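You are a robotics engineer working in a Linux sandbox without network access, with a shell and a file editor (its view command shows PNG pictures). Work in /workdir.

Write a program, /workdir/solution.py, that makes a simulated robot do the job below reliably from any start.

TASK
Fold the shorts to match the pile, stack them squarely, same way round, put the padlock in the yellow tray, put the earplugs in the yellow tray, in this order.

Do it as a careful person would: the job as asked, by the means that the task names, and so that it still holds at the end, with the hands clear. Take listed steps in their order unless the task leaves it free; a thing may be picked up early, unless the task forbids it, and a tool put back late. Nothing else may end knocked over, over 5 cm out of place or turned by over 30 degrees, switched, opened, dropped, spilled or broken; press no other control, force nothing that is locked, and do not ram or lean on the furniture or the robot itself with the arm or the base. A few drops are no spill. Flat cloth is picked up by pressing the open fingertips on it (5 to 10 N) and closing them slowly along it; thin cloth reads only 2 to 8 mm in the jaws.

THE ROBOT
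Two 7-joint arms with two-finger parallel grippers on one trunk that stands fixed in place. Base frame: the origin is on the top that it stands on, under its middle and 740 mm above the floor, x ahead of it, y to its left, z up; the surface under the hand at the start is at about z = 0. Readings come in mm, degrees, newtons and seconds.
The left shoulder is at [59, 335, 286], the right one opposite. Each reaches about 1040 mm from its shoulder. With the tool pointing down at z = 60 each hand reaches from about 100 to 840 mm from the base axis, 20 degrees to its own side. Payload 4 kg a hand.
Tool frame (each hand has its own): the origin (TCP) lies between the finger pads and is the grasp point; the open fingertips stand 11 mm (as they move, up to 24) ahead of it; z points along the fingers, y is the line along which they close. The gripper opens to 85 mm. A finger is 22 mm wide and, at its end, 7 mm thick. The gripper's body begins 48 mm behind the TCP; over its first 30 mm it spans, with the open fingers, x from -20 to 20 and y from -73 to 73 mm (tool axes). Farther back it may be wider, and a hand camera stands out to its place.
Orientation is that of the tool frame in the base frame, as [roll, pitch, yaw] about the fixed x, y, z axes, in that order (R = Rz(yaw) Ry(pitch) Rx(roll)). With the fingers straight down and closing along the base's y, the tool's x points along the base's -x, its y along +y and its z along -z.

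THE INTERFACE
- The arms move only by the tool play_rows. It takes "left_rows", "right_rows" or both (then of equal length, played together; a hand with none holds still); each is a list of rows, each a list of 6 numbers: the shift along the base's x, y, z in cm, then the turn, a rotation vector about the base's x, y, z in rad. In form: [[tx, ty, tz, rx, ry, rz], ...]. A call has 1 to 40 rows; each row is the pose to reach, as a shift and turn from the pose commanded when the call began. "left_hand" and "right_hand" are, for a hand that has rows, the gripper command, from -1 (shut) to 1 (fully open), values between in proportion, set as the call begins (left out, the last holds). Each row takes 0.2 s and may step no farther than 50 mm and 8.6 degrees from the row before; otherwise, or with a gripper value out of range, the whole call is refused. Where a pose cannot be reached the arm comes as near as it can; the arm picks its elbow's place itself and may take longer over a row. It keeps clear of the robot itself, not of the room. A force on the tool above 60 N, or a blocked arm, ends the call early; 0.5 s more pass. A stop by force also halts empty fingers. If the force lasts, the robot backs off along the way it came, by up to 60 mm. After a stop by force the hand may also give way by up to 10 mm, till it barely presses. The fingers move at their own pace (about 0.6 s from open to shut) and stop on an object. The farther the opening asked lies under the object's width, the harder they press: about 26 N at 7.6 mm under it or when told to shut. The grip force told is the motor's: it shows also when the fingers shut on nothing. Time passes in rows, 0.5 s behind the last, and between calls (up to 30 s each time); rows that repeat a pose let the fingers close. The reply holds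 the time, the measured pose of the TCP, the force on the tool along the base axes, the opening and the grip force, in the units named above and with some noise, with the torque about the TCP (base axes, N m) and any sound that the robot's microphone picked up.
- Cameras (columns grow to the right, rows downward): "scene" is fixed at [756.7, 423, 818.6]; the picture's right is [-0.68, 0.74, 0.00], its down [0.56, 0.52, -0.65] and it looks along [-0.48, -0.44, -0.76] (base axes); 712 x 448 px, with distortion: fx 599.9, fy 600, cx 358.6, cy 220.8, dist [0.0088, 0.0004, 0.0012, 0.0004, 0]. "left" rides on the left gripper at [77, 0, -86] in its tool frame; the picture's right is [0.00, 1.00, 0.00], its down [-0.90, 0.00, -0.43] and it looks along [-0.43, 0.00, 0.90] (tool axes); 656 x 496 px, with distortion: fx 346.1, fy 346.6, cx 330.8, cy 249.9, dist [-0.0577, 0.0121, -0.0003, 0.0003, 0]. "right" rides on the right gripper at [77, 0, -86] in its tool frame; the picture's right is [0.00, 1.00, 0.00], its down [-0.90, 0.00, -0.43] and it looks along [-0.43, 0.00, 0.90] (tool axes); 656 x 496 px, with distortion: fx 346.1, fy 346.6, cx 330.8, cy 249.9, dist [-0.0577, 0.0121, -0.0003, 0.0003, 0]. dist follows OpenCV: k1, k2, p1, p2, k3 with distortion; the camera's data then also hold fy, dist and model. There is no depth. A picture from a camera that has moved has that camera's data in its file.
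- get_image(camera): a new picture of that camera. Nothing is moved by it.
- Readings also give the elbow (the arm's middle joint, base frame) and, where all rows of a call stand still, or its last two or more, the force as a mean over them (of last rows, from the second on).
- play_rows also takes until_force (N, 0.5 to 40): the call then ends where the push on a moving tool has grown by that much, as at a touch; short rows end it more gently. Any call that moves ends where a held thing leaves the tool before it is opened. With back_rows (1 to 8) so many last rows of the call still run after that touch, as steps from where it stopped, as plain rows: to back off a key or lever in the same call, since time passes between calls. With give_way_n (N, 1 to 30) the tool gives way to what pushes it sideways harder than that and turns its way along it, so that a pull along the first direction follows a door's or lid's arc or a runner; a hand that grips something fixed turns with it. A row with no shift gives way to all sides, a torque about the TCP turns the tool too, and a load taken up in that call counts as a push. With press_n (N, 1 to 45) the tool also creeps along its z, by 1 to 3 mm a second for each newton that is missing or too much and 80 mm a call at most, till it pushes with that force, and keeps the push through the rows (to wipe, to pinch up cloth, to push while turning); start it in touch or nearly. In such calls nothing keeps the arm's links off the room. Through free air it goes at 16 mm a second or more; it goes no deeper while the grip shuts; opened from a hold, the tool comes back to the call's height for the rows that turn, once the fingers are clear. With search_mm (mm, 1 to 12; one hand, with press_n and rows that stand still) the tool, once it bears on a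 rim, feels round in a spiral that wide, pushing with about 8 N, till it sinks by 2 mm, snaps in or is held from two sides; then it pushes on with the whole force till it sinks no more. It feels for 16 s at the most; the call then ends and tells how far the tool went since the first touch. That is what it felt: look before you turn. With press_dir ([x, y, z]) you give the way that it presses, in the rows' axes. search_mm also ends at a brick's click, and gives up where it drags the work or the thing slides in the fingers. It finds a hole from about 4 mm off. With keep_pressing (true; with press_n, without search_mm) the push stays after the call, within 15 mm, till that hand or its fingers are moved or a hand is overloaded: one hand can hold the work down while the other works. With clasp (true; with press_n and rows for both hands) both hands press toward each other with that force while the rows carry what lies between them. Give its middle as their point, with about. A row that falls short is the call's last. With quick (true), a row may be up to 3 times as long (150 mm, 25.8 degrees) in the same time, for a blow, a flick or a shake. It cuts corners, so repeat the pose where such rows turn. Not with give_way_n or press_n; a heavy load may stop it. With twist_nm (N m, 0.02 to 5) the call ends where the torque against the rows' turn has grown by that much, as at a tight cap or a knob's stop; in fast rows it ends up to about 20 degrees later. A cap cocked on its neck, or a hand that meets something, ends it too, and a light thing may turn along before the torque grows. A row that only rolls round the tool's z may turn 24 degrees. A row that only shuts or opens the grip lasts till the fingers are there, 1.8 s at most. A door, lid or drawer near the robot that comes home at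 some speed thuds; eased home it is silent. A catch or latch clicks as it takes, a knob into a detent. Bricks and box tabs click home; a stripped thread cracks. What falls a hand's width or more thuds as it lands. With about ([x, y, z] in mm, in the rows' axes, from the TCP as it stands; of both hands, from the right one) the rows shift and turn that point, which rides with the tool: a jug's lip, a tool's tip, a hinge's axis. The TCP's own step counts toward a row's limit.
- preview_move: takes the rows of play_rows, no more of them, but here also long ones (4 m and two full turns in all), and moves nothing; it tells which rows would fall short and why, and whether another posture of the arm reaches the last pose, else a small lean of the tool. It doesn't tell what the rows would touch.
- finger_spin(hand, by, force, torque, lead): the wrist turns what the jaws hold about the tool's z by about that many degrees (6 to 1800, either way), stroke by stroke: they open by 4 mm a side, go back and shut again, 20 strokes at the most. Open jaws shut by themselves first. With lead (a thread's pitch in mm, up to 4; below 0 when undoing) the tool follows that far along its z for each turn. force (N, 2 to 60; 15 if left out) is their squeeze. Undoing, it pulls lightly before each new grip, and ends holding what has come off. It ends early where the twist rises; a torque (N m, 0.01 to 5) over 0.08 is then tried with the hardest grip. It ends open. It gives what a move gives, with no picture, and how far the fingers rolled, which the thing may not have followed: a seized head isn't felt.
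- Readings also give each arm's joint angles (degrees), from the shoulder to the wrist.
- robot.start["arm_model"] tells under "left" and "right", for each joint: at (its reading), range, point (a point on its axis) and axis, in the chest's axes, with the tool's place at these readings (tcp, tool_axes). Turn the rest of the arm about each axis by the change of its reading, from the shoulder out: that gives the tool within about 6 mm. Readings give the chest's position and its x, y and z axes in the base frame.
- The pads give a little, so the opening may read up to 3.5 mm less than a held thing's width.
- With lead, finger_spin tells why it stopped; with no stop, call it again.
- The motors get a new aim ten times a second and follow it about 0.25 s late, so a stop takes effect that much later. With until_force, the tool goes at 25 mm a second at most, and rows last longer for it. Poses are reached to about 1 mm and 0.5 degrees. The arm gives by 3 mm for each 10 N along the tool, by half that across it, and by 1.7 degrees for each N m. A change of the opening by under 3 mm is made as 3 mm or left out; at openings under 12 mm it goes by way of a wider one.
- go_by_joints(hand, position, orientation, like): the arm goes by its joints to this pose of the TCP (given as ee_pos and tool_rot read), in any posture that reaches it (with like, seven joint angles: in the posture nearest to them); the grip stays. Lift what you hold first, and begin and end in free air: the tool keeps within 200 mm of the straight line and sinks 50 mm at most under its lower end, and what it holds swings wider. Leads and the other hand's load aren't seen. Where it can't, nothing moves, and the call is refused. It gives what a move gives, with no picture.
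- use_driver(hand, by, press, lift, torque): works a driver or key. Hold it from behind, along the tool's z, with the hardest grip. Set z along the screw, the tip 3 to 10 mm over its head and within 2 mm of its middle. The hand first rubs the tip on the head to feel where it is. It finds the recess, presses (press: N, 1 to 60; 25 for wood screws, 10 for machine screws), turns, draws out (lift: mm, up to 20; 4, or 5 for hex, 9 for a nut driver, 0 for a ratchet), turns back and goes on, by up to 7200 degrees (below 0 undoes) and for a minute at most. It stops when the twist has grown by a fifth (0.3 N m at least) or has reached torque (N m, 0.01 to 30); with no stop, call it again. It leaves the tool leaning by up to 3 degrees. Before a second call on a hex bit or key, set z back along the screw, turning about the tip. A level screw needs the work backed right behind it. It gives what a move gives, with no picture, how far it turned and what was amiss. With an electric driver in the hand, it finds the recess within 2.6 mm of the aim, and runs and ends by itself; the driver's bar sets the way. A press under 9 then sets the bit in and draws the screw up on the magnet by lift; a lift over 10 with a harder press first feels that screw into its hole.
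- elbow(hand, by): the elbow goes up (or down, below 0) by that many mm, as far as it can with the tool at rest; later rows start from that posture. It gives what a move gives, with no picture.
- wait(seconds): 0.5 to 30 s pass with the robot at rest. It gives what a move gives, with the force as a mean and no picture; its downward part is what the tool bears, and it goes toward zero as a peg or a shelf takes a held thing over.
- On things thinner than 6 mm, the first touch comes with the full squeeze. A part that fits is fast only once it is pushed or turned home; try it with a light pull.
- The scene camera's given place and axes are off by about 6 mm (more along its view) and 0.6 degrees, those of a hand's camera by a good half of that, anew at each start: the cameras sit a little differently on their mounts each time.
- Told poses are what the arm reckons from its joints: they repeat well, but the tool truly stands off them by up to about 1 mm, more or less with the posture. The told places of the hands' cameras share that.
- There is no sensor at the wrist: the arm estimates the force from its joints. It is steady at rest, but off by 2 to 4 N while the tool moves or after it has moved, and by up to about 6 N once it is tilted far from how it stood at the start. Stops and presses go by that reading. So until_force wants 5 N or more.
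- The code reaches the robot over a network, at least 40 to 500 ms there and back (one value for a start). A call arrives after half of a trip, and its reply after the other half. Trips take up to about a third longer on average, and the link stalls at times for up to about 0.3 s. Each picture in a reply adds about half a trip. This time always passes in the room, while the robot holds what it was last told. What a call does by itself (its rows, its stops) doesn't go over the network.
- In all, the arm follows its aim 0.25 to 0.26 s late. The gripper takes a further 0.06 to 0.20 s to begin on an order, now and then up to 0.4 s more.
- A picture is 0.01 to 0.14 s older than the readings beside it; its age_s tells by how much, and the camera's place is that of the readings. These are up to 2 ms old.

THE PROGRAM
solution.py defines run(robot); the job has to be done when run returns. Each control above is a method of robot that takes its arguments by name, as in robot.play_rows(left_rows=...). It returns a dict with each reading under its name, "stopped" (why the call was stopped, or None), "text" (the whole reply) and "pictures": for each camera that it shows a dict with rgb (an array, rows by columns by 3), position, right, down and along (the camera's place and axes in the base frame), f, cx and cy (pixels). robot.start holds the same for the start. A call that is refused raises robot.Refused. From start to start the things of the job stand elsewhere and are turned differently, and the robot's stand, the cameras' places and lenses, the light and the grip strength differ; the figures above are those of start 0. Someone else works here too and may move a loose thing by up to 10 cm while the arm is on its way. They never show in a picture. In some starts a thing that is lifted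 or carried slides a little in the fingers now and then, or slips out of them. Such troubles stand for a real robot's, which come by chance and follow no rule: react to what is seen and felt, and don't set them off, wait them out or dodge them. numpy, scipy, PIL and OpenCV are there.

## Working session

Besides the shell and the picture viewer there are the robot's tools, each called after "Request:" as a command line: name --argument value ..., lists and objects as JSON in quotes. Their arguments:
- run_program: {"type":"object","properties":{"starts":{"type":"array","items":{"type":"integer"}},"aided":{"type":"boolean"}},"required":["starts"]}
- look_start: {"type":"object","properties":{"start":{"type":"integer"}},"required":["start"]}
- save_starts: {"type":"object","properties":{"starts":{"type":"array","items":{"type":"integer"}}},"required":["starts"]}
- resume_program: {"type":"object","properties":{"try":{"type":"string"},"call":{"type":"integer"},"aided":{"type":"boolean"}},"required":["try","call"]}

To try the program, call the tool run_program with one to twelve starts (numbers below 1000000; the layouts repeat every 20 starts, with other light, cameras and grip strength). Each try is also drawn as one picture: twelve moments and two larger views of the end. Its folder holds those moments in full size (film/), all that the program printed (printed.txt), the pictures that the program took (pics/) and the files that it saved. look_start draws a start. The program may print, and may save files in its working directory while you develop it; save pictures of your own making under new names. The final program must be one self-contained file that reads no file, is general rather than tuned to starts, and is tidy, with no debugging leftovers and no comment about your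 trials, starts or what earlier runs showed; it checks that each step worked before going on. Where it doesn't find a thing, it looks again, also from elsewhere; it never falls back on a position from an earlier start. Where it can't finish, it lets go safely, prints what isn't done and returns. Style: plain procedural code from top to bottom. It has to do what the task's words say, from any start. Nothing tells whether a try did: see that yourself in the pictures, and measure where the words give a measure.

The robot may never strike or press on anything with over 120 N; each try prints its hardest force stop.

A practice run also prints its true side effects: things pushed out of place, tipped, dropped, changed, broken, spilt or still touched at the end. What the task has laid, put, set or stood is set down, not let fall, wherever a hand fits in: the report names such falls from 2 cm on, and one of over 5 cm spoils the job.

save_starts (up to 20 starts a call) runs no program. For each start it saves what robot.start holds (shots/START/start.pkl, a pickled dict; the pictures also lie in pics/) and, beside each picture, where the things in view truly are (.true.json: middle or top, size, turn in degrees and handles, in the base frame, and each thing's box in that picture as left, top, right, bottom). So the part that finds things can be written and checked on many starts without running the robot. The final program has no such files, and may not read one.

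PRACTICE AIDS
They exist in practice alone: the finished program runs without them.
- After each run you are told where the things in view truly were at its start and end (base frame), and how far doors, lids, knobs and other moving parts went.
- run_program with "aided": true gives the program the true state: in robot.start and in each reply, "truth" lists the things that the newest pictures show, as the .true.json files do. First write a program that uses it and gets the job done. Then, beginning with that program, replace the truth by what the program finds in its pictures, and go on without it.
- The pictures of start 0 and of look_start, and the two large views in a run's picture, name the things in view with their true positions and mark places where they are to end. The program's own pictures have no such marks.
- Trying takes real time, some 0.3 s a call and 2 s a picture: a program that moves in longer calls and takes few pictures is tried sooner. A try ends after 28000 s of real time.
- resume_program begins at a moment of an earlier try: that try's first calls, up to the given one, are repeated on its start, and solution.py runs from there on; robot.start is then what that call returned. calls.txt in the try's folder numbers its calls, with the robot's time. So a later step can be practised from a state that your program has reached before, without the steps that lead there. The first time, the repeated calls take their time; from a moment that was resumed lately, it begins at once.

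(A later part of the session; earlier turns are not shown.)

```bash
cd /workdir && cat solution.py
```

```text
"""Fold the shorts and stack them on the pile, then put the padlock and the earplugs in the yellow tray.

The shorts are folded right half over left with a hand on each corner. Both hands then pinch
them across the middle, lift them so that they hang double, and lay them down legs first.
The left hand draws them the rest of the way onto the pile, presses the fold flat,
and strokes them into line where its camera shows them off the pile's edges.

Lengths are in mm and angles in degrees, in the base frame.
A pose is [x, y, z of the shut fingertips, yaw, lean of the fingers toward +x, lean toward +y].
A frame is (origin, heading). A garment's frame has a from the waist toward the legs, b to the left.
"""
import cv2
import numpy as np
from scipy.spatial.transform import Rotation

HANDS = ("left", "right")
SHOULDER = {"left": np.array([60, 335, 286]), "right": np.array([60, -335, 286])}
FINGERS_DOWN = Rotation.from_euler("xyz", [180, 0, 180], degrees=True)
TIP = 23                    # shut fingertips ahead of the TCP
CAMERA = [77, 0, -86]       # hand camera in the tool frame
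WRIST = 310                 # wrist behind the TCP
WRIST_SPAN = (300, 715)     # distances from shoulder to wrist at which an arm moves well
OPEN = 85
DOWN = [0, 0, -1]

PILE_TOP = 32
LOW = PILE_TOP + 14         # height at which the cross fold is let go
INSET = 38                  # from the lengthwise fold to the right hand's pinch at the cross fold
SLACK = 18                  # how much the hands close in while they carry the shorts
GIVE = 7                    # how far fingertips slide before the cloth follows
TRAY = {"hues": [(38, 75)], "size": (150, 115), "height": 25}
TRAY_FLOOR = 4
THINGS = {"padlock": {"hues": [(-25, 6)], "size": (38, 30), "height": 17},      # its red body
          "earplugs": {"hues": [(8, 36), (8, 75)], "size": (55, 36), "height": 20}}  # orange, yellowish in glare
SHACKLE = 35                # how far it stands out from the padlock's body
GRIP_LOW = 3                # height of the fingertips in a grip on the open table
GRIP_HIGH = 28              # and in a grip over the tray's rim
LIFT = 45                   # by which a thing just clears the rim


# ---------------------------------------------------------------- geometry

def unit(heading):
    return np.array([np.cos(np.radians(heading)), np.sin(np.radians(heading))])


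def heading_of(vector):
    return np.degrees(np.arctan2(vector[1], vector[0]))


def wrap(angle, period=360):
    return (angle + period / 2) % period - period / 2


def to_base(frame, a, b):
    origin, heading = frame
    return origin + a * unit(heading) + b * unit(heading + 90)


def to_frame(frame, points):
    origin, heading = frame
    return (points - origin) @ unit(heading), (points - origin) @ unit(heading + 90)


def pose(xy, z, yaw, lean=(0, 0)):
    return np.array([*xy, z, yaw, *lean], float)


def shifted(q, xy=(0, 0), z=0):
    return q + pose(xy, z, 0)


def lean_rotation(lean):
    return Rotation.from_rotvec(np.radians([lean[1], -lean[0], 0]))


def tool_of(q):
    """TCP position and rotation of a pose."""
    rotation = lean_rotation(q[4:]) * Rotation.from_euler("z", q[3], degrees=True) * FINGERS_DOWN
    return q[:3] - rotation.apply([0, 0, TIP]), rotation


def wrist_of(hand, q):
    """The wrist as seen from the shoulder."""
    position, rotation = tool_of(q)
    return position - rotation.apply([0, 0, WRIST]) - SHOULDER[hand]


def span(hand, q):
    return np.linalg.norm(wrist_of(hand, q))


def reachable(hand, q, toward=None, most=70):
    """The pose with as much more lean, along the given heading, as the arm needs to get there."""
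    if toward is None:
        toward = heading_of(q[:2] - SHOULDER[hand][:2])
    more = pose((0, 0), 0, 0, unit(toward)) * (1 if span(hand, q) > WRIST_SPAN[0] else -1)
    for _ in range(most):
        if WRIST_SPAN[0] <= span(hand, q) <= WRIST_SPAN[1]:
            break
        q = q + more
    return q


# ---------------------------------------------------------------- motion

def measured_tool(bot, hand):
    reply = bot["reply"]
    return np.array(reply[hand + "_ee_pos"], float), Rotation.from_euler("xyz", reply[hand + "_tool_rot"], degrees=True)


def where(bot, hand):
    position, rotation = measured_tool(bot, hand)
    along = rotation.apply([0, 0, 1])
    lean = unit(heading_of(along)) * np.degrees(np.arccos(np.clip(-along[2], -1, 1)))
    yaw = (lean_rotation(lean).inv() * rotation * FINGERS_DOWN.inv()).as_euler("zyx", degrees=True)[0]
    return np.array([*(position + TIP * along), yaw, *lean])


def opening(bot, hand):
    return bot["reply"][hand + "_opening"]


def play(bot, rows, grip, **options):
    """One call of play_rows; grip is an opening in mm. Returns why it stopped, or None."""
    for hand in rows:
        options[hand + "_rows"] = np.array(rows[hand], float).tolist()
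        if grip is not None:
            options[hand + "_hand"] = float(np.clip(2 * grip / OPEN - 1, -1, 1))
    bot["reply"] = bot["robot"].play_rows(**options)
    return bot["reply"]["stopped"]


def stay(bot, hands, rows, grip=None, **options):
    return play(bot, {hand: np.zeros((rows, 6)) for hand in hands}, grip, **options)


def last_joint(bot, hand, q, turn):
    """About what the last joint, counted like the yaw, will read at q if the hand turns by so much."""
    swing = heading_of(wrist_of(hand, q)) - heading_of(wrist_of(hand, where(bot, hand)))
    return bot["reply"][hand + "_joint angles"][6] * (-1 if hand == "left" else 1) + turn - swing


def move(bot, ways, step=45, grip=None, **options):
    """Lead each hand in ways through its poses, all in step. Returns why it stopped, or None."""
    ways = {hand: np.array(way, ndmin=2) for hand, way in ways.items()}
    for hand, way in ways.items():
        way[:, 3] = np.unwrap(way[:, 3], period=360)
        start = where(bot, hand)
        turn = wrap(way[0, 3] - start[3])
        if abs(turn) > 20:
            turn = min(turn, turn - 360, turn + 360, key=lambda by: abs(last_joint(bot, hand, way[0], by)))
        start[3] = way[0, 3] - turn
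        ways[hand] = np.vstack([start, way])
    legs = np.abs([np.diff(way, axis=0) for way in ways.values()])
    length = np.linalg.norm(legs[..., :3], axis=2) + TIP * np.radians(np.linalg.norm(legs[..., 4:], axis=2))
    counts = np.ceil(np.maximum(length / step, np.linalg.norm(legs[..., 3:], axis=2) / 6.8).max(axis=0) + 1e-6)
    marks = [(leg, k / count) for leg, count in enumerate(counts) for k in range(1, int(count) + 1)]
    for first in range(0, len(marks), 40):
        rows = {}
        for hand, way in ways.items():
            here, facing = measured_tool(bot, hand)
            tools = [tool_of(way[leg] + part * (way[leg + 1] - way[leg])) for leg, part in marks[first:first + 40]]
            rows[hand] = [[*(place - here) / 10, *(rotation * facing.inv()).as_rotvec()] for place, rotation in tools]
        stopped = play(bot, rows, grip, **options)
        if stopped:
            return stopped
    return None


def travel(bot, ways, step=45, grip=None):
    """A move that has to run to its end."""
    stopped = move(bot, ways, step, grip)
    if stopped:
        raise RuntimeError("a move was stopped: " + str(stopped))


def take_posture(bot, hand, q):
    """Go to the pose by the joints, with the elbow up and toward the hand. Later moves keep to that posture."""
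    position, rotation = tool_of(q)
    bearing, side = heading_of(wrist_of(hand, q)), -1 if hand == "left" else 1
    like = [side * bearing, 30, 0, 90, 0, 60, side * wrap(q[3] - 180 - bearing)]
    try:
        bot["reply"] = bot["robot"].go_by_joints(hand=hand, position=position.tolist(), like=np.array(like).tolist(),
                                                 orientation=rotation.as_euler("xyz", degrees=True).tolist())
    except bot["robot"].Refused:
        travel(bot, {hand: q})


# ---------------------------------------------------------------- pictures

def snap(bot, hand):
    """A picture from the hand's camera, with its place corrected as far as its error is known."""
    bot["reply"] = {**bot["reply"], **bot["robot"].get_image(camera=hand)}
    picture = bot["reply"]["pictures"][hand]
    error = to_base((0, where(bot, hand)[3] - 180), *bot["camera_error"][hand])
    return {**picture, "position": picture["position"] - np.append(error, 0)}


def calibrate(bot, hand, first, second):
    """Learn how far the camera is off, from where one thing seemed to lie when seen with a yaw of 180 and of 270."""
    error = np.linalg.solve([[1, 1], [-1, 1]], first - second)
    if np.linalg.norm(error) < 20:
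        bot["camera_error"][hand] += error


def grid_around(centre, half, step):
    ticks = np.arange(-half, half + step / 2, step)
    return np.dstack(np.meshgrid(centre[0] + ticks, centre[1] + ticks, indexing="ij"))


def top_view(picture, grid, height):
    """A hand camera's colours at the grid's points on a level plane, and which of them it sees clear of the fingers."""
    rays = np.dstack([grid, np.full(grid.shape[:2], height)]) - picture["position"]
    depth = np.maximum(rays @ picture["along"], 1e-3)
    x = np.clip(rays @ picture["right"] / depth, -1.3, 1.3)
    y = np.clip(rays @ picture["down"] / depth, -1.3, 1.3)
    k1, k2, p1, p2, k3 = picture.get("dist", np.zeros(5))
    r2 = x * x + y * y
    scale = 1 + r2 * (k1 + r2 * (k2 + r2 * k3))
    column = (x * scale + 2 * p1 * x * y + p2 * (r2 + 2 * x * x)) * picture["f"] + picture["cx"]
    row = (y * scale + 2 * p2 * x * y + p1 * (r2 + 2 * y * y)) * picture.get("fy", picture["f"]) + picture["cy"]
    rgb = cv2.GaussianBlur(np.asarray(picture["rgb"], np.float32), (0, 0), 0.8)
    seen = (column > 1) & (column < rgb.shape[1] - 2) & (row > 1) & (y < np.where(np.abs(x) < 0.19, 0.35, 0.09))
    return cv2.remap(rgb, column.astype(np.float32), row.astype(np.float32), cv2.INTER_LINEAR), seen


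def disc(radius):
    return cv2.getStructuringElement(cv2.MORPH_ELLIPSE, (2 * radius + 1, 2 * radius + 1))


def blobs(mask, least):
    count, labels, stats, _ = cv2.connectedComponentsWithStats(mask.astype(np.uint8), connectivity=4)
    return [labels == i for i in range(1, count) if stats[i, cv2.CC_STAT_AREA] >= least]


def all_seen(blob, seen):
    return bool(seen[cv2.dilate(blob.astype(np.uint8), disc(3)) > 0].all())


def is_cloth(colours):
    red, blue = colours[..., 0], colours[..., 2]
    return (blue - red) > 0.1 * (blue + red + 30)


def garments(pictures, centre, height):
    """The garments in these pictures: the points of each, and whether it is seen whole."""
    grid = grid_around(centre, 560, 2)
    views = [top_view(picture, grid, height) for picture in pictures]
    cloth = np.any([is_cloth(colours) & seen for colours, seen in views], axis=0) & (grid[..., 0] > 0)
    seen = np.any([seen for _, seen in views], axis=0)
    cloth = cv2.morphologyEx(cloth.astype(np.uint8), cv2.MORPH_CLOSE, disc(1)) > 0
    # garments that touch are told apart by their broad cores
    depth = cv2.distanceTransform((cloth | ~seen).astype(np.uint8), cv2.DIST_L2, 5)
    cores, distances = np.zeros_like(cloth), []
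    for radius in (40, 28, 20, 12):
        for core in blobs(cloth & (depth > radius), 30):
            if not (core & cores).any():
                cores |= core
                distances.append(cv2.distanceTransform((~core).astype(np.uint8), cv2.DIST_L2, 5) - radius)
    found = []
    for distance in distances:
        for blob in blobs(cloth & (distance < 30) & (distance <= np.min(distances, axis=0)), 2000):
            found.append((grid[blob], all_seen(blob, seen)))
    return found


def view_pose(hand, xy, height, yaw, lean):
    """The pose that brings the hand's camera to that height over xy, or as near as the arm reaches."""
    q = pose(xy, height, yaw, lean * unit(yaw + 180))
    position, rotation = tool_of(q)
    offset = q[:3] - position - rotation.apply(CAMERA)
    q = shifted(q, offset[:2], offset[2])
    for _ in range(150):
        if span(hand, q) <= WRIST_SPAN[1]:
            break
        q = shifted(q, -5 * unit(heading_of(wrist_of(hand, q))))
    return q


def survey(bot, hand, spot, yaw, height):
    """Two pictures that together show a wide stretch of the table round the spot."""
    over = spot + 0.2 * height * unit(yaw + 180)
    over[0] = np.clip(over[0], 400, 600)
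    pictures = []
    for lean in (16, -10):
        travel(bot, {hand: view_pose(hand, over, height, yaw, lean)}, grip=OPEN)
        pictures.append(snap(bot, hand))
    return pictures


def find_garment(bot, name, guess, height, yaw, y_range):
    """The points of the largest garment within y_range, looked for till it is seen whole."""
    spot = np.array(guess, float)
    for elsewhere in ([0, 150], [0, -150], [80, 0], [0, 0]):
        found = garments(survey(bot, "left", spot, yaw, 450), spot, height)
        found = [(points, whole) for points, whole in found if y_range[0] < points[:, 1].mean() < y_range[1]]
        if not found:
            spot = np.add(guess, elsewhere)
            continue
        points, whole = max(found, key=lambda garment: len(garment[0]))
        if whole:
            return points
        spot = (points.min(axis=0) + points.max(axis=0)) / 2
    raise RuntimeError(f"could not get a clear view of the {name}")


def lowest(along, across, stations):
    """The least value of across at each station of along."""
    return np.array([across[np.abs(along - station) < 3].min(initial=1e4) for station in stations])


def measure_flat(points):
    """Frame, length, and half widths at waist and hem of the shorts as they lie open."""
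    waist, hem = [np.array([points[np.argmax(points @ [end, side])] for side in (-1, 1)]) for end in (-1, 1)]
    axis = hem.mean(axis=0) - waist.mean(axis=0)
    half = {"waist": np.linalg.norm(waist[1] - waist[0]) / 2, "hem": np.linalg.norm(hem[1] - hem[0]) / 2}
    if half["waist"] > half["hem"] or abs(heading_of(axis)) > 25:
        raise RuntimeError("the shorts do not lie open with their waist toward the robot")
    return (waist.mean(axis=0), heading_of(axis)), np.linalg.norm(axis), half


def measure_folded(points):
    """Frame of a folded garment, with its origin where the lengthwise fold meets the waist; its length and width."""
    heading = wrap(cv2.minAreaRect(points.astype(np.float32))[2], 90)
    along, across = np.arange(20, 230, 10), np.arange(20, 160, 10)
    for _ in range(3):
        a, b = to_frame((0, heading), points)
        rise = lowest(a - a.min(), b, along)
        heading += np.degrees(np.arctan(np.median(rise[10:] - rise[:-10]) / 100))
    a, b = to_frame((0, heading), points)
    side = np.median(lowest(a - a.min(), b, along))
    waist = np.median(lowest(b - side, a, across))
    end = -np.median(lowest(b - side, -a, across + 50))
    return (to_base((0, heading), waist, side), heading), end - waist, b.max() - side


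def edge_near_corner(picture, frame, a, b, end):
    """The place on the right edge, 20 mm from the corner near a, b. end is 1 at the hem, -1 at the waist."""
< truncated lines 340-514 >
..., "right": beside_shorts(frame)}, grip=OPEN)
    return frame, half["hem"], len(flat)


def right_bearing(xy):
    """The heading along which the right hand leans to reach far across."""
    return heading_of(xy - SHOULDER["right"][:2]) + 8


def both_hands(frame, z, gap):
    """Poses that hold the cross fold: the right hand at the frame's origin, the left one gap to the left of it."""
    origin, heading = frame
    return {"right": reachable("right", pose(origin, z, heading + 270), right_bearing(origin)),
            "left": reachable("left", pose(to_base(frame, 0, gap), z, heading + 270))}


def carry(bot, stations, gap, step):
    """Lead both hands through stations of (place of the right hand, heading, height)."""
    poses = [both_hands((origin, heading), z, gap) for origin, heading, z in stations]
    travel(bot, {hand: [q[hand] for q in poses] for hand in HANDS}, step=step)


def find_halved(bot, frame, area, yaw):
    """The points of the shorts after the lengthwise fold."""
    points = find_garment(bot, "shorts", to_base(frame, 240, 150), 8, yaw, (-400, frame[0][1] + 300))
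    if not 0.45 < len(points) / area < 0.62:
        raise RuntimeError("the lengthwise fold did not come out")
    return points


def find_pile(bot, frame, width):
    """Frame, length and width of the pile, which lies to the left of the shorts and is as wide as half of them."""
    guess = to_base(frame, 270, 510)
    for _ in range(3):
        points = find_garment(bot, "pile", guess, PILE_TOP - 7, 270, (frame[0][1] + 330, 1300))
        pile = measure_folded(points)
        if abs(pile[2] - width) < 30:
            return pile
        guess = points.mean(axis=0) - [0, 50]
    raise RuntimeError("could not make out the pile")


def pinch_cross_fold(bot, frame, area, fold):
    """Pinch the halved shorts so far from the waist.

    Returns the frame at the right hand, and from there the distances to the left hand and to the middle of the shorts.
    """
    for _ in range(3):
        a, b = to_frame(frame, find_halved(bot, frame, area, 270))
        waist = np.median(lowest(b, a, np.arange(20, 160, 10)))
        edge = lowest(a, b, waist + np.array([25, fold - 45]))
        gap = -lowest(a, -b, [waist + fold - 35])[0] - 45 - edge[1] - INSET
        held = to_base(frame, waist + fold, edge[1] + INSET), frame[1]
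        travel(bot, both_hands(held, 100, gap), grip=OPEN)
        if pinch(bot, both_hands(held, 0, gap), OPEN, 10):
            return held, gap, (edge.min() + b.max()) / 2 - edge[1] - INSET
        travel(bot, {"right": beside_shorts(frame)})
    raise RuntimeError("could not pinch the shorts at the cross fold")


def way_down(landing, heading, fold):
    """The right hand's stations from hanging to landing. They draw the legs out under the fold, a little leftward."""
    ahead, left = unit(heading), unit(heading + 90)
    run_up = min(260, (landing[0] - 190) / ahead[0])
    stations = [(landing - run_up * ahead, heading, fold)]
    for part in np.linspace(0, 1, 11):
        back, aside = run_up + part * (15 - run_up), np.interp(part, [0, 0.3, 1], [0, 35, 0])
        stations.append((landing - back * ahead + aside * left, heading, np.interp(part, [0, 1], [fold - 52, LOW + 4])))
    return stations + [(landing, heading, LOW)]


def lay_on_pile(bot, held, gap, fold, goal):
    """Lift the shorts by the cross fold and lay them down, legs underneath, with the right pinch at the goal frame."""
    heading = goal[1]
    ahead, left = unit(heading), unit(heading + 90)

    # the right arm lays its end down as near to the goal as it reaches
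    for short in range(0, 500, 5):
        stations = way_down(goal[0] - short * unit(heading + 45), heading, fold)
        if all(span("right", pose(xy, z, 0, 68 * unit(right_bearing(xy)))) <= WRIST_SPAN[1] for xy, _, z in stations):
            break
    carry(bot, [(to_base(held, -back, 0), held[1], z) for back, z in ((0, 60), (40, 170), (80, fold))], gap - 3, 25)
    carry(bot, stations[:1], gap - SLACK, 25)
    stay(bot, HANDS, 3)
    carry(bot, stations[1:], gap - SLACK, 20)
    here = where(bot, "right")
    stay(bot, ["right"], 1, grip=44)
    travel(bot, {"right": [shifted(here, 14 * ahead, 10), shifted(here, 14 * ahead - 30 * left, 70)]}, step=15)
    travel(bot, {"right": pose((450, held[0][1] - 140), 250, 225, (0, 10))}, grip=OPEN)

    # the left hand draws them the rest of the way, and a little farther as they trail behind it
    trail = min(short / 100, 1)
    end = reachable("left", pose(to_base(goal, 2 * trail, gap - SLACK + 7 * trail), LOW, heading + 270))
    travel(bot, {"left": end}, step=12)
    stay(bot, ["left"], 1, grip=30)
    travel(bot, {"left": [reachable("left", shifted(end, 35 * ahead, z)) for z in (22, 70)]}, step=15)


def press_cross_fold(bot, pile, length, width):
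    """Press the fold flat with the open fingertips."""
    for part in (0.67, 0.22):
        on = reachable("left", pose(to_base(pile, length - 15, part * width), PILE_TOP + 12, pile[1] + 180))
        above = reachable("left", shifted(on, z=70))
        travel(bot, {"left": [above, on]}, step=35, grip=OPEN)
        stay(bot, ["left"], 6, press_n=12, press_dir=DOWN)
        move(bot, {"left": above}, step=35)


def measure_stack(bot, pile, length, width):
    """In the pile's frame: the waist's right corner, the upper leg's left edge, and the most that sticks out."""
    middle = to_base(pile, length / 2, width / 2)
    pictures = survey(bot, "left", middle, 270, 450)
    found = [points for points, _ in garments(pictures, middle, PILE_TOP + 12)]
    if not found:
        raise RuntimeError("could not see the stack")
    a, b = to_frame(pile, max(found, key=len))
    corner = np.argmin(a + b)
    # where the pile shows beside the leg, it is in the leg's shade
    grid = grid_around(to_base(pile, 85, width - 20), 50, 1)
    colours = top_view(pictures[0], grid, PILE_TOP)[0]
    cloth, green = is_cloth(colours), colours[..., 1]
    lit = cloth & (green > 0.8 * np.median(green[cloth]))
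    lit = cv2.morphologyEx(lit.astype(np.uint8), cv2.MORPH_OPEN, disc(3)) > 0
    leg = to_frame(pile, grid[lit])[1].max(initial=0)
    return (a[corner], b[corner]), leg, max(-a.min(), a.max() - length, -b.min(), b.max() - width)


def stroke(bot, pile, spot, heading, way):
    """Slide the cloth at the spot by so much with the fingertips; spot and heading are in the pile's frame."""
    on = reachable("left", pose(to_base(pile, *spot), PILE_TOP + 12, pile[1] + 270))
    slide = (way + np.sign(way) * GIVE) * unit(pile[1] + heading)
    travel(bot, {"left": [reachable("left", shifted(on, z=60)), on]}, step=35, grip=20)
    stay(bot, ["left"], 6, press_n=7, press_dir=DOWN)
    move(bot, {"left": shifted(where(bot, "left"), slide)}, step=5, press_n=7, press_dir=DOWN)
    travel(bot, {"left": reachable("left", shifted(where(bot, "left"), z=60))}, step=20)


def square_up(bot, pile, length, width):
    """Look at the stack, and stroke the upper leg and the waist into line with the pile where they are off."""
    (a, b), leg, overhang = measure_stack(bot, pile, length, width)
    for _ in range(4):
        if max(overhang, width - leg) > 55:
            break
        if not width - 5 < leg < width + 14:
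            stroke(bot, pile, (95, leg - 28), 90, np.clip(leg, width + 1, width + 8) - leg)
        elif b / 2 - a > 12:
            stroke(bot, pile, (length - 75, 30), 0, min(0.8 * (b / 2 - a), 22))
        else:
            break
        (a, b), leg, overhang = measure_stack(bot, pile, length, width)
    if max(overhang, width - leg) > 30:
        raise RuntimeError("the shorts do not lie squarely on the pile")


def fold_and_stack(bot, frame, half_width, area):
    """Fold the halved shorts to the pile's length and lay them squarely on it."""
    calibrate(bot, "left", *[find_halved(bot, frame, area, yaw).mean(axis=0) for yaw in (180, 270)])
    pile, length, width = find_pile(bot, frame, half_width)
    fold = length - 5
    held, gap, middle = pinch_cross_fold(bot, frame, area, fold)
    lay_on_pile(bot, held, gap, fold, (to_base(pile, length - 36, width / 2 - middle + SLACK), pile[1]))
    press_cross_fold(bot, pile, length, width)
    square_up(bot, pile, length, width)


# ---------------------------------------------------------------- the small things

def yaw_near(heading):
    """Of the two yaws that are alike for a grip, the one that leaves the camera on the side away from the robot."""
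    return 190 + wrap(heading - 190, 180)


def outside(tray, points):
    """How far the points lie outside the tray's rim."""
    a, b = to_frame(tray["frame"], points)
    return np.maximum(np.abs(a) - TRAY["size"][0] / 2, np.abs(b) - TRAY["size"][1] / 2)


def long_way(tray):
    """The heading of the tray's length that points away from the robot or to its left."""
    return 45 + wrap(tray["frame"][1] - 45, 180)


def choose_grip(thing, tray, blocks):
    """Pose and opening for a grip across the thing, or by turns along it once the fingers have been blocked.

    Where the tray's wall is in their way or between them, they stay above the rim.
    """
    middle, heading = thing["frame"]
    if blocks % 2:
        xy, height, yaw, width = middle, GRIP_LOW - 4, yaw_near(heading + 90), thing["size"][0]
    else:
        xy, height, yaw, width = thing["body"], GRIP_LOW, yaw_near(heading), thing["size"][1]
    swept = np.array([to_base((xy, yaw), a, b * (width / 2 + 16)) for a in (-11, 11) for b in np.linspace(-1, 1, 9)])
    if outside(tray, swept).min() < 4 + 5 * blocks:
        return pose(xy, GRIP_HIGH, yaw), min(width + 30, OPEN)
    return pose(xy, height, yaw), min(width + 18, OPEN)


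def slide_from_wall(bot, thing, yaw, tray):
    """Set the shut fingertips on a thing that lies lower than the rim, and slide it away from the tray's wall."""
    beyond = outside(tray, thing["body"])
    down = [pose(thing["body"], z, yaw) for z in (GRIP_HIGH, 10)]
    if abs(beyond) > 13 and move(bot, {"right": down}, step=8, until_force=6):
        away = 35 * np.sign(beyond) * unit(heading_of(thing["body"] - tray["frame"][0]))
        move(bot, {"right": shifted(where(bot, "right"), away)}, step=6, press_n=7, press_dir=DOWN)


def tray_is_at(picture, tray):
    """Whether the yellow in this picture still matches the tray's known place."""
    grid = grid_around(tray["frame"][0], 200, 1)
    masks, seen, _ = colour_masks(picture, grid, TRAY)
    yellow = max(blobs(masks[0], 500), key=np.sum, default=np.zeros_like(seen))
    beyond = outside(tray, grid)
    return yellow.sum() > 0.25 * (seen & (beyond < 0)).sum() and (yellow & (beyond > 10)).sum() < 0.03 * yellow.sum()


def take_to_tray(bot, thing, grasp, tray, side):
    """Carry the gripped thing just over the rim, till it hangs across one half of the tray."""
    heading = thing["frame"][1]
    yaw = yaw_near(grasp[3] + long_way(tray) + 90 - heading)
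    slot = tray["frame"][0] + 28 * side * unit(long_way(tray)), heading + yaw - grasp[3]
    lifted = shifted(grasp, z=LIFT)
    over = pose(to_base(slot, *to_frame(thing["frame"], grasp[:2])), lifted[2], yaw)
    if move(bot, {"right": lifted}, step=15) or move(bot, {"right": over}, step=25):
        return
    if not tray_is_at(snap(bot, "right"), tray):
        # it goes back to where it lay, so that the tray can be looked for
        move(bot, {"right": lifted}, step=25)


def set_down(bot, grasp, tray):
    """If the right hand still holds its thing, lower it till it rests and let go."""
    here, held = where(bot, "right"), opening(bot, "right")
    if held > 2:
        floor = TRAY_FLOOR if outside(tray, here[:2]) < 0 else 0
        move(bot, {"right": shifted(here, z=floor + min(grasp[2], GRIP_LOW) - here[2])}, step=8, until_force=8)
        stay(bot, ["right"], 1, grip=min(held + 14, OPEN))


def find_tray(bot):
    """The tray's place. A second look at it, with the hand turned, calibrates the camera."""
    first = find_thing(bot, "tray", TRAY)
    second = close_look(bot, TRAY, first["body"], 300, 270)
    if second:
        calibrate(bot, "right", first["body"], second["body"])
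    return first["body"]


def put_in_tray(bot, name, tray_spot, side):
    """Put the thing in the half of the tray on that side (1 or -1) of its middle. Returns the side where it lies."""
    kind = THINGS[name]
    guess, blocks = None, 0
    for _ in range(10):
        tray = find_thing(bot, "tray", TRAY, tray_spot)
        thing = find_thing(bot, name, kind, guess)
        tray_spot, guess = tray["body"], thing["body"]
        if outside(tray, thing["outline"]).max() < 3:
            return 1 if (guess - tray_spot) @ unit(long_way(tray)) > 0 else -1
        grasp, width = choose_grip(thing, tray, blocks)
        travel(bot, {"right": [shifted(grasp, z=100), shifted(grasp, z=45)]}, grip=width)
        again = spot_thing(snap(bot, "right"), guess, 100, kind)
        if again is None or np.linalg.norm(again["body"] - guess) > 15:
            continue
        if move(bot, {"right": grasp}, step=10, until_force=8):
            blocks += 1
        else:
            blocks = 0
            stay(bot, ["right"], 1, grip=0)
            if opening(bot, "right") > 10:
                take_to_tray(bot, thing, grasp, tray, side)
            elif grasp[2] == GRIP_HIGH and opening(bot, "right") < 2:
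                slide_from_wall(bot, thing, grasp[3], tray)
            set_down(bot, grasp, tray)
        here = where(bot, "right")
        guess = here[:2]
        travel(bot, {"right": shifted(here, z=110 - here[2])}, step=25)
    raise RuntimeError(f"could not get the {name} into the tray")


# ---------------------------------------------------------------- the job

def stand_down(bot):
    """Set down whatever the hands hold, let go and lift them clear."""
    poses = {hand: where(bot, hand) for hand in HANDS}
    holding = [hand for hand in HANDS if opening(bot, hand) > 1 and bot["reply"][hand + "_gripper_force"] > 8]
    if holding:
        move(bot, {hand: shifted(poses[hand], z=8 - poses[hand][2]) for hand in holding}, step=15, until_force=8)
        for hand in holding:
            stay(bot, [hand], 1, grip=min(opening(bot, hand) + 20, OPEN))
    for hand in HANDS:
        here = where(bot, hand)
        move(bot, {hand: reachable(hand, shifted(here, z=max(180 - here[2], 0)))}, step=25)


def run(robot):
    bot = {"robot": robot, "reply": robot.start, "camera_error": {hand: np.zeros(2) for hand in HANDS}}
    to_do = ["fold the shorts and stack them", "put the padlock in the tray", "put the earplugs in the tray"]
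    try:
        fold_and_stack(bot, *fold_lengthwise(bot))
        to_do.pop(0)
        tray_spot = find_tray(bot)
        side = put_in_tray(bot, "padlock", tray_spot, 1)
        to_do.pop(0)
        put_in_tray(bot, "earplugs", tray_spot, -side)
        print("Done.")
    except (RuntimeError, robot.Refused) as trouble:
        print(f"Stopped: {trouble}. Not done: {'; '.join(to_do)}.")
    stand_down(bot)
```

```bash
cd /workdir && cut -c1-150 runs/036_start155/calls.txt | tail -62; ls runs/036_start155/pics | grep png | tail -40 | tr '\n' ' '
```

```text
76 153.3 s play_rows
77 155.1 s play_rows
78 156.8 s play_rows
79 159.3 s play_rows
80 161.4 s play_rows
81 162.5 s play_rows
82 164.8 s play_rows
83 167.4 s play_rows
84 167.6 s get_image
85 169.1 s play_rows
86 169.2 s get_image
87 170.3 s play_rows
88 170.5 s get_image
89 174.3 s play_rows
90 174.5 s get_image
91 177.9 s play_rows
92 179.3 s play_rows
93 181.2 s play_rows
94 183.1 s play_rows
95 184.7 s play_rows
96 188.0 s play_rows
97 188.2 s get_image
98 189.7 s play_rows
99 189.8 s get_image
100 193.7 s play_rows
101 193.9 s get_image
102 196.5 s play_rows
103 198.3 s play_rows
104 199.6 s play_rows
105 201.4 s play_rows
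106 201.6 s get_image
107 204.4 s play_rows
108 205.7 s play_rows
109 207.5 s play_rows
110 210.8 s play_rows
111 211.0 s get_image
112 212.2 s play_rows
113 212.4 s get_image
114 213.7 s play_rows
115 213.9 s get_image
116 216.4 s play_rows
117 216.6 s get_image
118 219.0 s play_rows
119 219.2 s get_image
120 221.7 s play_rows
121 221.8 s get_image
122 224.5 s play_rows
123 224.7 s get_image
124 227.3 s play_rows
125 228.9 s play_rows
126 230.4 s play_rows
127 235.1 s play_rows
128 235.3 s get_image
129 237.7 s play_rows
130 239.0 s play_rows
131 240.7 s play_rows
132 243.9 s play_rows
133 244.1 s get_image
134 245.4 s play_rows
135 245.6 s get_image
136 246.6 s play_rows
137 247.9 s play_rows
008_left.png 011_left.png 012_right.png 025_left.png 027_left.png 030_left.png 032_left.png 034_left.png 037_left.png 040_left.png 042_left.png 072_left.png 075_left.png 077_right.png 079_right.png 082_right.png 084_right.png 087_right.png 089_right.png 091_right.png 093_right.png 096_right.png 106_right.png 109_right.png 111_right.png 113_right.png 121_right.png 124_right.png 126_right.png 132_right.png 138_right.png 140_right.png 142_right.png 144_right.png 146_right.png 148_right.png 151_right.png 156_right.png 162_right.png 164_right.png 
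```

```bash
cd /workdir && python3 - <<'EOF'
import glob,cv2,numpy as np
fs=sorted(glob.glob('runs/036_start155/pics/*_right.png'))[1:]
ims=[]
for f in fs:
    im=cv2.resize(cv2.imread(f),(328,248)); cv2.putText(im,f.split('/')[-1][:3],(3,15),0,0.5,(0,0,255),1); ims.append(im)
while len(ims)%5: ims.append(np.zeros_like(ims[0]))
cv2.imwrite('dev/s.jpg',np.vstack([np.hstack(ims[i:i+5]) for i in range(0,len(ims),5)]))
EOF
```

```text
(no output)
```

View /workdir/dev/s.jpg

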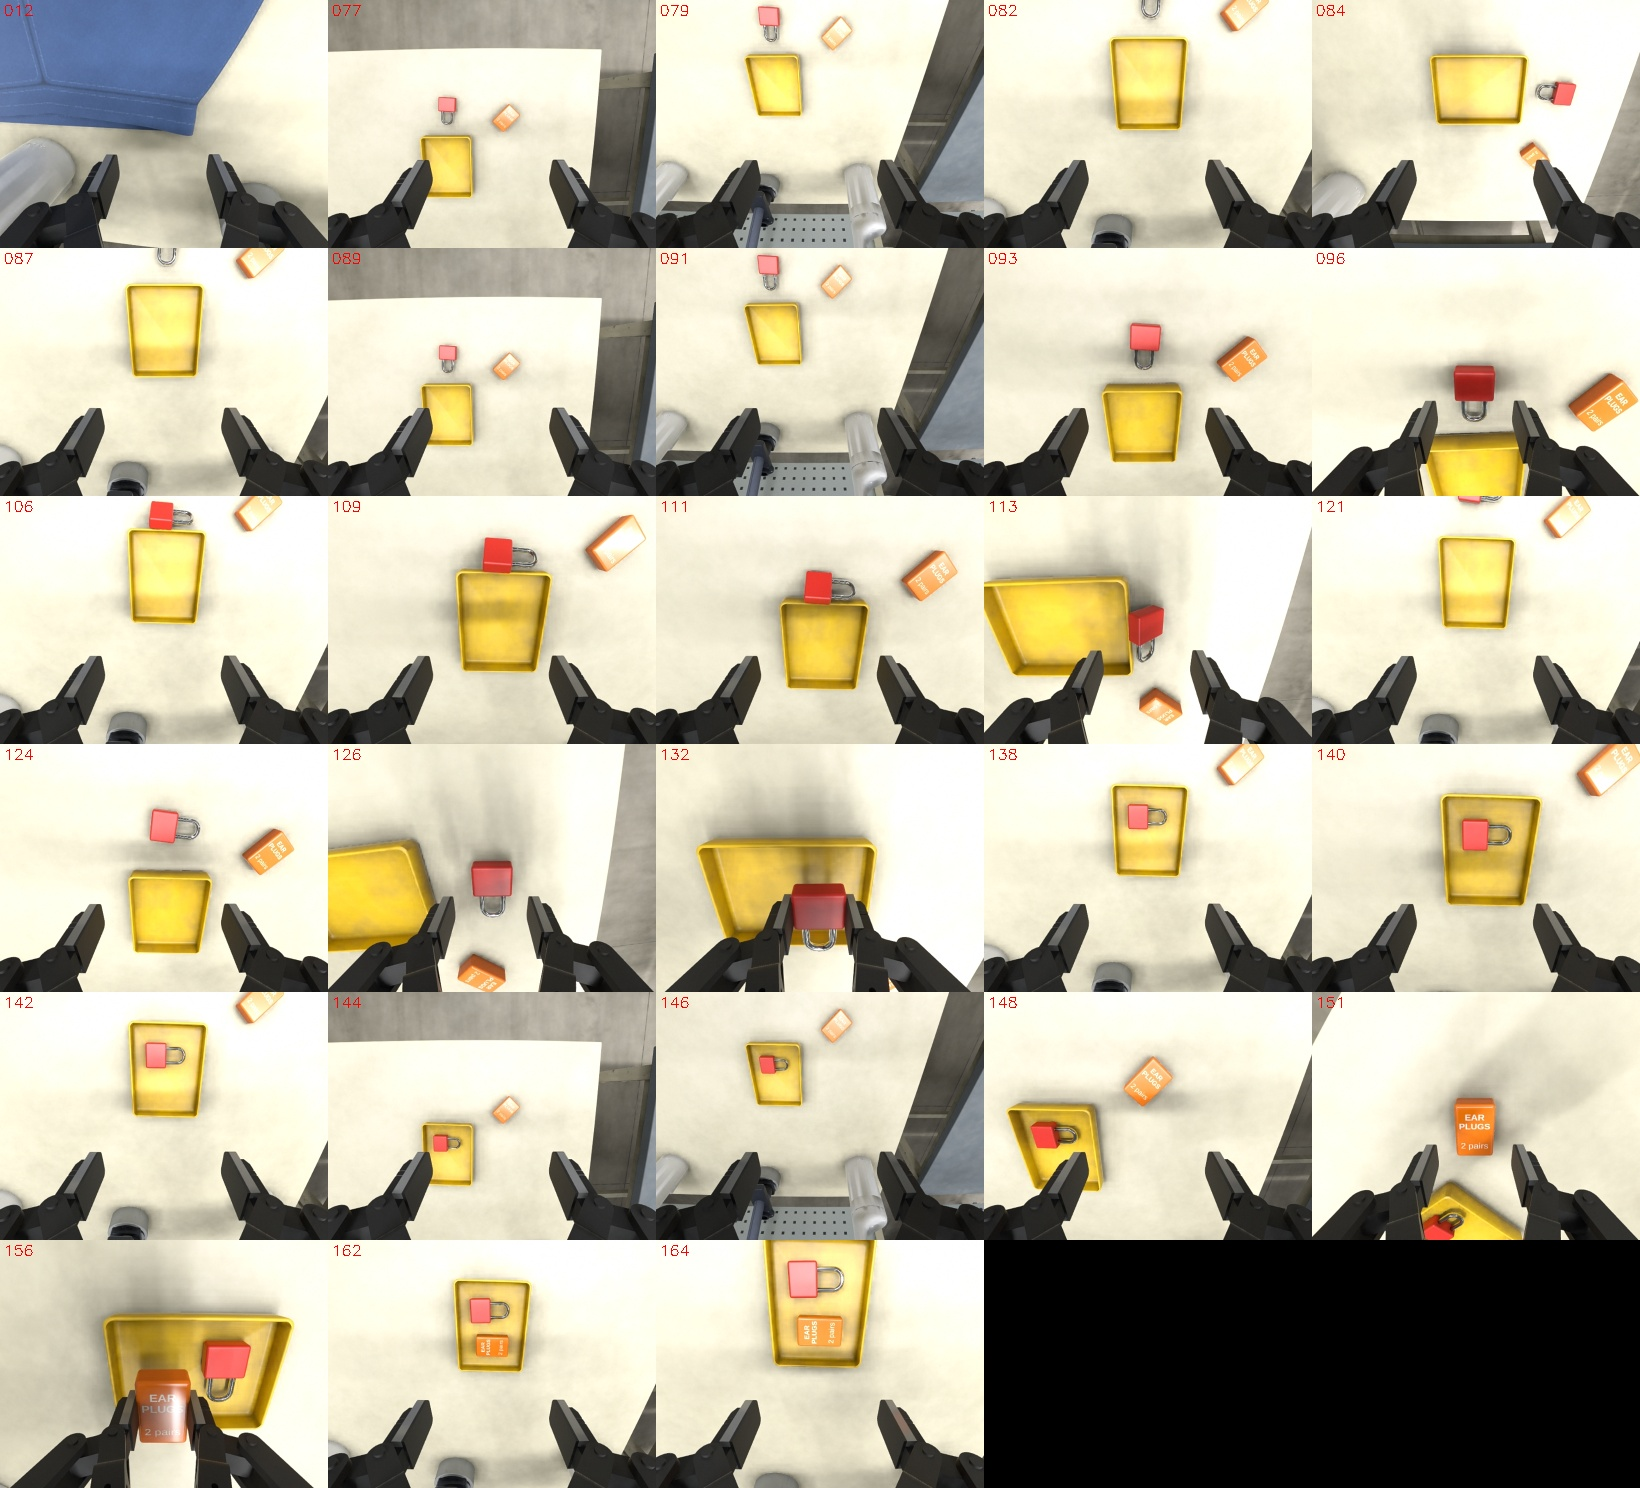

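```bash
cd /workdir && for s in $(seq 144 155); do echo $s left $(ls runs/036_start$s/pics/*_left.png | wc -l) right $(ls runs/036_start$s/pics/*_right.png | wc -l) calls $(wc -l < runs/036_start$s/calls.txt); done; sed -n 336,516p solution.py
```

```text
144 left 14 right 22 calls 111
145 left 14 right 29 calls 133
146 left 16 right 22 calls 119
147 left 16 right 26 calls 127
148 left 16 right 22 calls 114
149 left 18 right 26 calls 135
150 left 16 right 22 calls 118
151 left 16 right 22 calls 119
152 left 14 right 22 calls 111
153 left 14 right 22 calls 111
154 left 14 right 22 calls 111
155 left 14 right 29 calls 137


def edge_near_corner(picture, frame, a, b, end):
    """The place on the right edge, 20 mm from the corner near a, b. end is 1 at the hem, -1 at the waist."""
    grid = grid_around(to_base(frame, a, b), 70, 1)
    found = blobs(is_cloth(top_view(picture, grid, 5)[0]), 1000)
    if not found:
        return None
    along, across = to_frame(frame, grid[max(found, key=np.sum)])
    station = along[np.argmax(end * along - across)] - 20 * end
    edge = np.array([station, lowest(along, across, [station])[0]])
    return edge if np.linalg.norm(edge - [a, b]) < 30 else None


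def table_colour(picture):
    pixels = np.asarray(picture["rgb"], np.float32)[:250:4, ::4].reshape(-1, 3)
    pale = pixels[pixels.min(axis=1) >= 0.65 * pixels.max(axis=1)]
    return np.median(pale[pale.sum(axis=1) >= np.percentile(pale.sum(axis=1), 60)], axis=0)


def colour_masks(picture, grid, kind):
    """Where the picture shows each of the kind's hues, what it sees at all, and where it shows thin dark lines."""
    colours, seen = top_view(picture, grid, kind["height"])
    hue, saturation, value = cv2.split(cv2.cvtColor(colours / table_colour(picture), cv2.COLOR_RGB2HSV))
    vivid = (saturation > 0.25) & (value > 0.15) & seen
    if kind is THINGS["earplugs"]:
        # red blurs into orange where it borders on yellow
        red = vivid & (saturation > 0.4) & (np.abs(wrap(hue)) < 6)
        vivid &= cv2.dilate(cv2.erode(red.astype(np.uint8), disc(2)), disc(7)) == 0
    masks = [vivid & (low < wrap(hue)) & (wrap(hue) < high) for low, high in kind["hues"]]
    masks = [cv2.morphologyEx(mask.astype(np.uint8), cv2.MORPH_CLOSE, disc(2)) for mask in masks]
    without_fringes = [cv2.morphologyEx(mask, cv2.MORPH_OPEN, disc(4)) for mask in masks]
    lines = cv2.morphologyEx(value, cv2.MORPH_BLACKHAT, disc(4)) * (saturation < 0.4) * seen
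    return masks + without_fringes, seen, lines


def spot_thing(picture, centre, half, kind):
    """The patch of the kind's colour that is nearest to its size, as a dict, or None."""
    grid = grid_around(centre, half, 1)
    masks, seen, lines = colour_masks(picture, grid, kind)
    found = []
    for blob in [blob for mask in masks for blob in blobs(mask, 120)]:
        hull = cv2.convexHull(grid[blob].astype(np.float32))
        middle, size, heading = cv2.minAreaRect(hull)
        fill = cv2.contourArea(hull) / max(size[0] * size[1], 1)
        if size[0] < size[1]:
            size, heading = size[::-1], heading + 90
        found.append({"body": np.array(middle), "frame": (np.array(middle), heading), "size": np.array(size),
                      "outline": hull[:, 0], "whole": all_seen(blob, seen),
                      "misfit": np.abs(np.subtract(size, kind["size"])).max() + 40 * max(0.92 - fill, 0)})
    thing = min(found, key=lambda thing: thing["misfit"], default=None)
    if thing and kind is THINGS["padlock"]:
        # its frame takes in the shackle and points along it
        middle, heading = thing["frame"]
        steel = {}
        for turn in (0, 90, 180, 270):
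            a, b = to_frame((middle, heading + turn), grid)
            steel[turn] = lines[(a > 21) & (a < 46) & (np.abs(b) < 15)].sum()
        turn = max(steel, key=steel.get)
        thing["frame"] = (middle + SHACKLE / 2 * unit(heading + turn), heading + turn)
        thing["size"] = thing["size"][::-1 if turn % 180 else 1] + [SHACKLE, 0]
    return thing


def close_look(bot, kind, spot, height, yaw):
    """Look straight down on the thing near the spot, following it till it is seen whole. None if it is not there."""
    for aside in (0, 0, 40, -40):
        over = spot + 0.22 * height * unit(yaw + 180) + aside * unit(yaw + 90)
        travel(bot, {"right": view_pose("right", over, height, yaw, 0)}, grip=OPEN)
        thing = spot_thing(snap(bot, "right"), spot, 0.8 * height, kind)
        if thing is None:
            return None
        near = np.linalg.norm(thing["body"] - spot) < 0.15 * height
        if near and thing["whole"] and thing["misfit"] < 0.05 * kind["size"][0] + 5:
            break
        spot = thing["body"]
    return thing if thing["whole"] and thing["misfit"] < 24 else None


def find_thing(bot, name, kind, guess=None):
    """Find a coloured thing with the right hand's camera: at the guess if there is one, else all over its side."""
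    height = 300 if kind is TRAY else 230
    thing = None if guess is None else close_look(bot, kind, guess, height, 180)
    for spot in np.array([[460, -200], [460, 100], [460, -360], [300, -100]], float):
        if thing:
            break
        pictures = survey(bot, "right", spot, 180, 400)
        found = [spot_thing(picture, spot, 400, kind) for picture in pictures]
        for rough in sorted(filter(None, found), key=lambda thing: thing["misfit"]):
            thing = thing or close_look(bot, kind, rough["body"], height, 180)
    if not thing:
        raise RuntimeError(f"could not find the {name}")
    return thing


# ---------------------------------------------------------------- the shorts

def pinch(bot, spots, width, force):
    """Press the open fingertips on the spots and shut them along the cloth. Tells whether both hands hold some."""
    travel(bot, {hand: shifted(q, z=16 - 0.15 * width) for hand, q in spots.items()}, step=30, grip=width)
    stay(bot, HANDS, 6, press_n=force, press_dir=DOWN)
    if stay(bot, HANDS, 2, grip=0, press_n=force, press_dir=DOWN):
        stay(bot, HANDS, 1, grip=0)
    if min(opening(bot, hand) for hand in HANDS) > 1:
        return True
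    stay(bot, HANDS, 1, grip=width)
    travel(bot, {hand: shifted(q, z=100) for hand, q in spots.items()})
    return False


def pinch_right_edge(bot, frame, length, half):
    """The left hand takes the right edge at the hem, the right hand at the waist, each with a finger beside it."""
    width, beside = 66, {"left": 5, "right": 8}
    heading = frame[1]
    edges = {"left": (length - 20, -half["hem"]), "right": (20, -half["waist"])}

    def spot(hand, z):
        a, b = edges[hand]
        q = pose(to_base(frame, a, b - beside[hand] + width / 2), z, heading + 180, 6 * unit(heading + 90))
        return reachable(hand, q, heading)

    travel(bot, {hand: spot(hand, 100) for hand in HANDS}, grip=width)
    for hand, end in (("left", 1), ("right", -1)):
        edges[hand] = edge_near_corner(snap(bot, hand), frame, *edges[hand], end)
        if edges[hand] is None:
            return False
    return pinch(bot, {hand: spot(hand, 0) for hand in HANDS}, width, 8)


def swing_over(bot, frame, length, half):
    """Carry the pinched edge over in an arc, lay it just inside the left edge, and let go."""
    heading = frame[1]
    left = unit(heading + 90)
    starts = {hand: where(bot, hand) for hand in HANDS}
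    ends = {"left": pose(to_base(frame, length - 26, half["hem"] - 34), 14, heading + 180, -25 * left),
            "right": pose(to_base(frame, 16, half["waist"] - 38), 14, heading + 180, -20 * unit(heading))}
    ends["right"] = reachable("right", ends["right"], heading + 90)
    radius = {hand: (ends[hand] - starts[hand])[:2] @ left / 2 for hand in HANDS}
    ways = {hand: [] for hand in HANDS}
    for hand in HANDS:
        starts[hand][3] = heading + 180
        for across in radius["left"] * np.r_[np.linspace(-0.97, 0.9, 26), 0.95, 0.98, 1]:
            across = np.clip(across, -radius[hand], radius[hand])
            part = (across / radius[hand] + 1) / 2
            q = starts[hand] + part * (ends[hand] - starts[hand])
            q[2] = 10 + 4 * part + 0.5 * (radius[hand] - abs(across)) + 0.45 * np.sqrt(radius[hand] ** 2 - across ** 2)
            slack = (15 if hand == "right" else -5) * np.sin(np.pi * part)
            ways[hand].append(shifted(q, slack * unit(heading)))
    travel(bot, ways, step=30)
    stay(bot, HANDS, 1, grip=24)
    away = {hand: [shifted(q, 15 * left, 14), shifted(q, 20 * left, 60)] for hand, q in ends.items()}
    travel(bot, {hand: [reachable(hand, q, heading + 90) for q in way] for hand, way in away.items()}, step=12)


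def beside_shorts(frame):
    """Where the right hand waits while the left one's camera looks at the halved shorts."""
    return pose(to_base(frame, 200, -150), 150, 225, (0, 10))


def fold_lengthwise(bot):
    """Fold the right half over the left. Returns the frame, half width and area that the shorts had."""
    guess = np.array([400, where(bot, "left")[1]])
    found = garments([bot["reply"]["pictures"][hand] for hand in HANDS], guess, 5)
    if found:
        guess[1] = np.vstack([points for points, _ in found])[:, 1].mean()
    clear = view_pose("right", [530, max(guess[1] - 450, SHOULDER["right"][1])], 380, 180, 0)
    take_posture(bot, "right", clear)
    take_posture(bot, "left", view_pose("left", guess + [90, 0], 450, 180, 16))
    for _ in range(3):
        flat = find_garment(bot, "shorts", guess, 5, 180, (-400, 500))
        frame, length, half = measure_flat(flat)
        if pinch_right_edge(bot, frame, length, half):
            break
        travel(bot, {"right": [shifted(where(bot, "right"), z=100), clear]})
        guess = flat.mean(axis=0)
    else:
        raise RuntimeError("could not pinch the edge of the shorts")
    swing_over(bot, frame, length, half)
    travel(bot, {"left": pose(to_base(frame, 320, 200), 260, 180), "right": beside_shorts(frame)}, grip=OPEN)
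    return frame, half["hem"], len(flat)
```

```bash
cd /workdir && python3 - <<'EOF'
import glob,cv2,numpy as np
ims=[]
for s in (145,147,149):
    fs=sorted(glob.glob(f'runs/036_start{s}/pics/*_right.png'))[9:]
    row=[]
    for f in fs:
        im=cv2.resize(cv2.imread(f),(197,149)); cv2.putText(im,f'{s} '+f.split('/')[-1][:3],(3,15),0,0.5,(0,0,255),1); row.append(im)
    while len(row)%10: row.append(np.zeros_like(row[0]))
    ims+=row
cv2.imwrite('dev/s.jpg',np.vstack([np.hstack(ims[i:i+10]) for i in range(0,len(ims),10)]))
EOF
```

```text
(no output)
```

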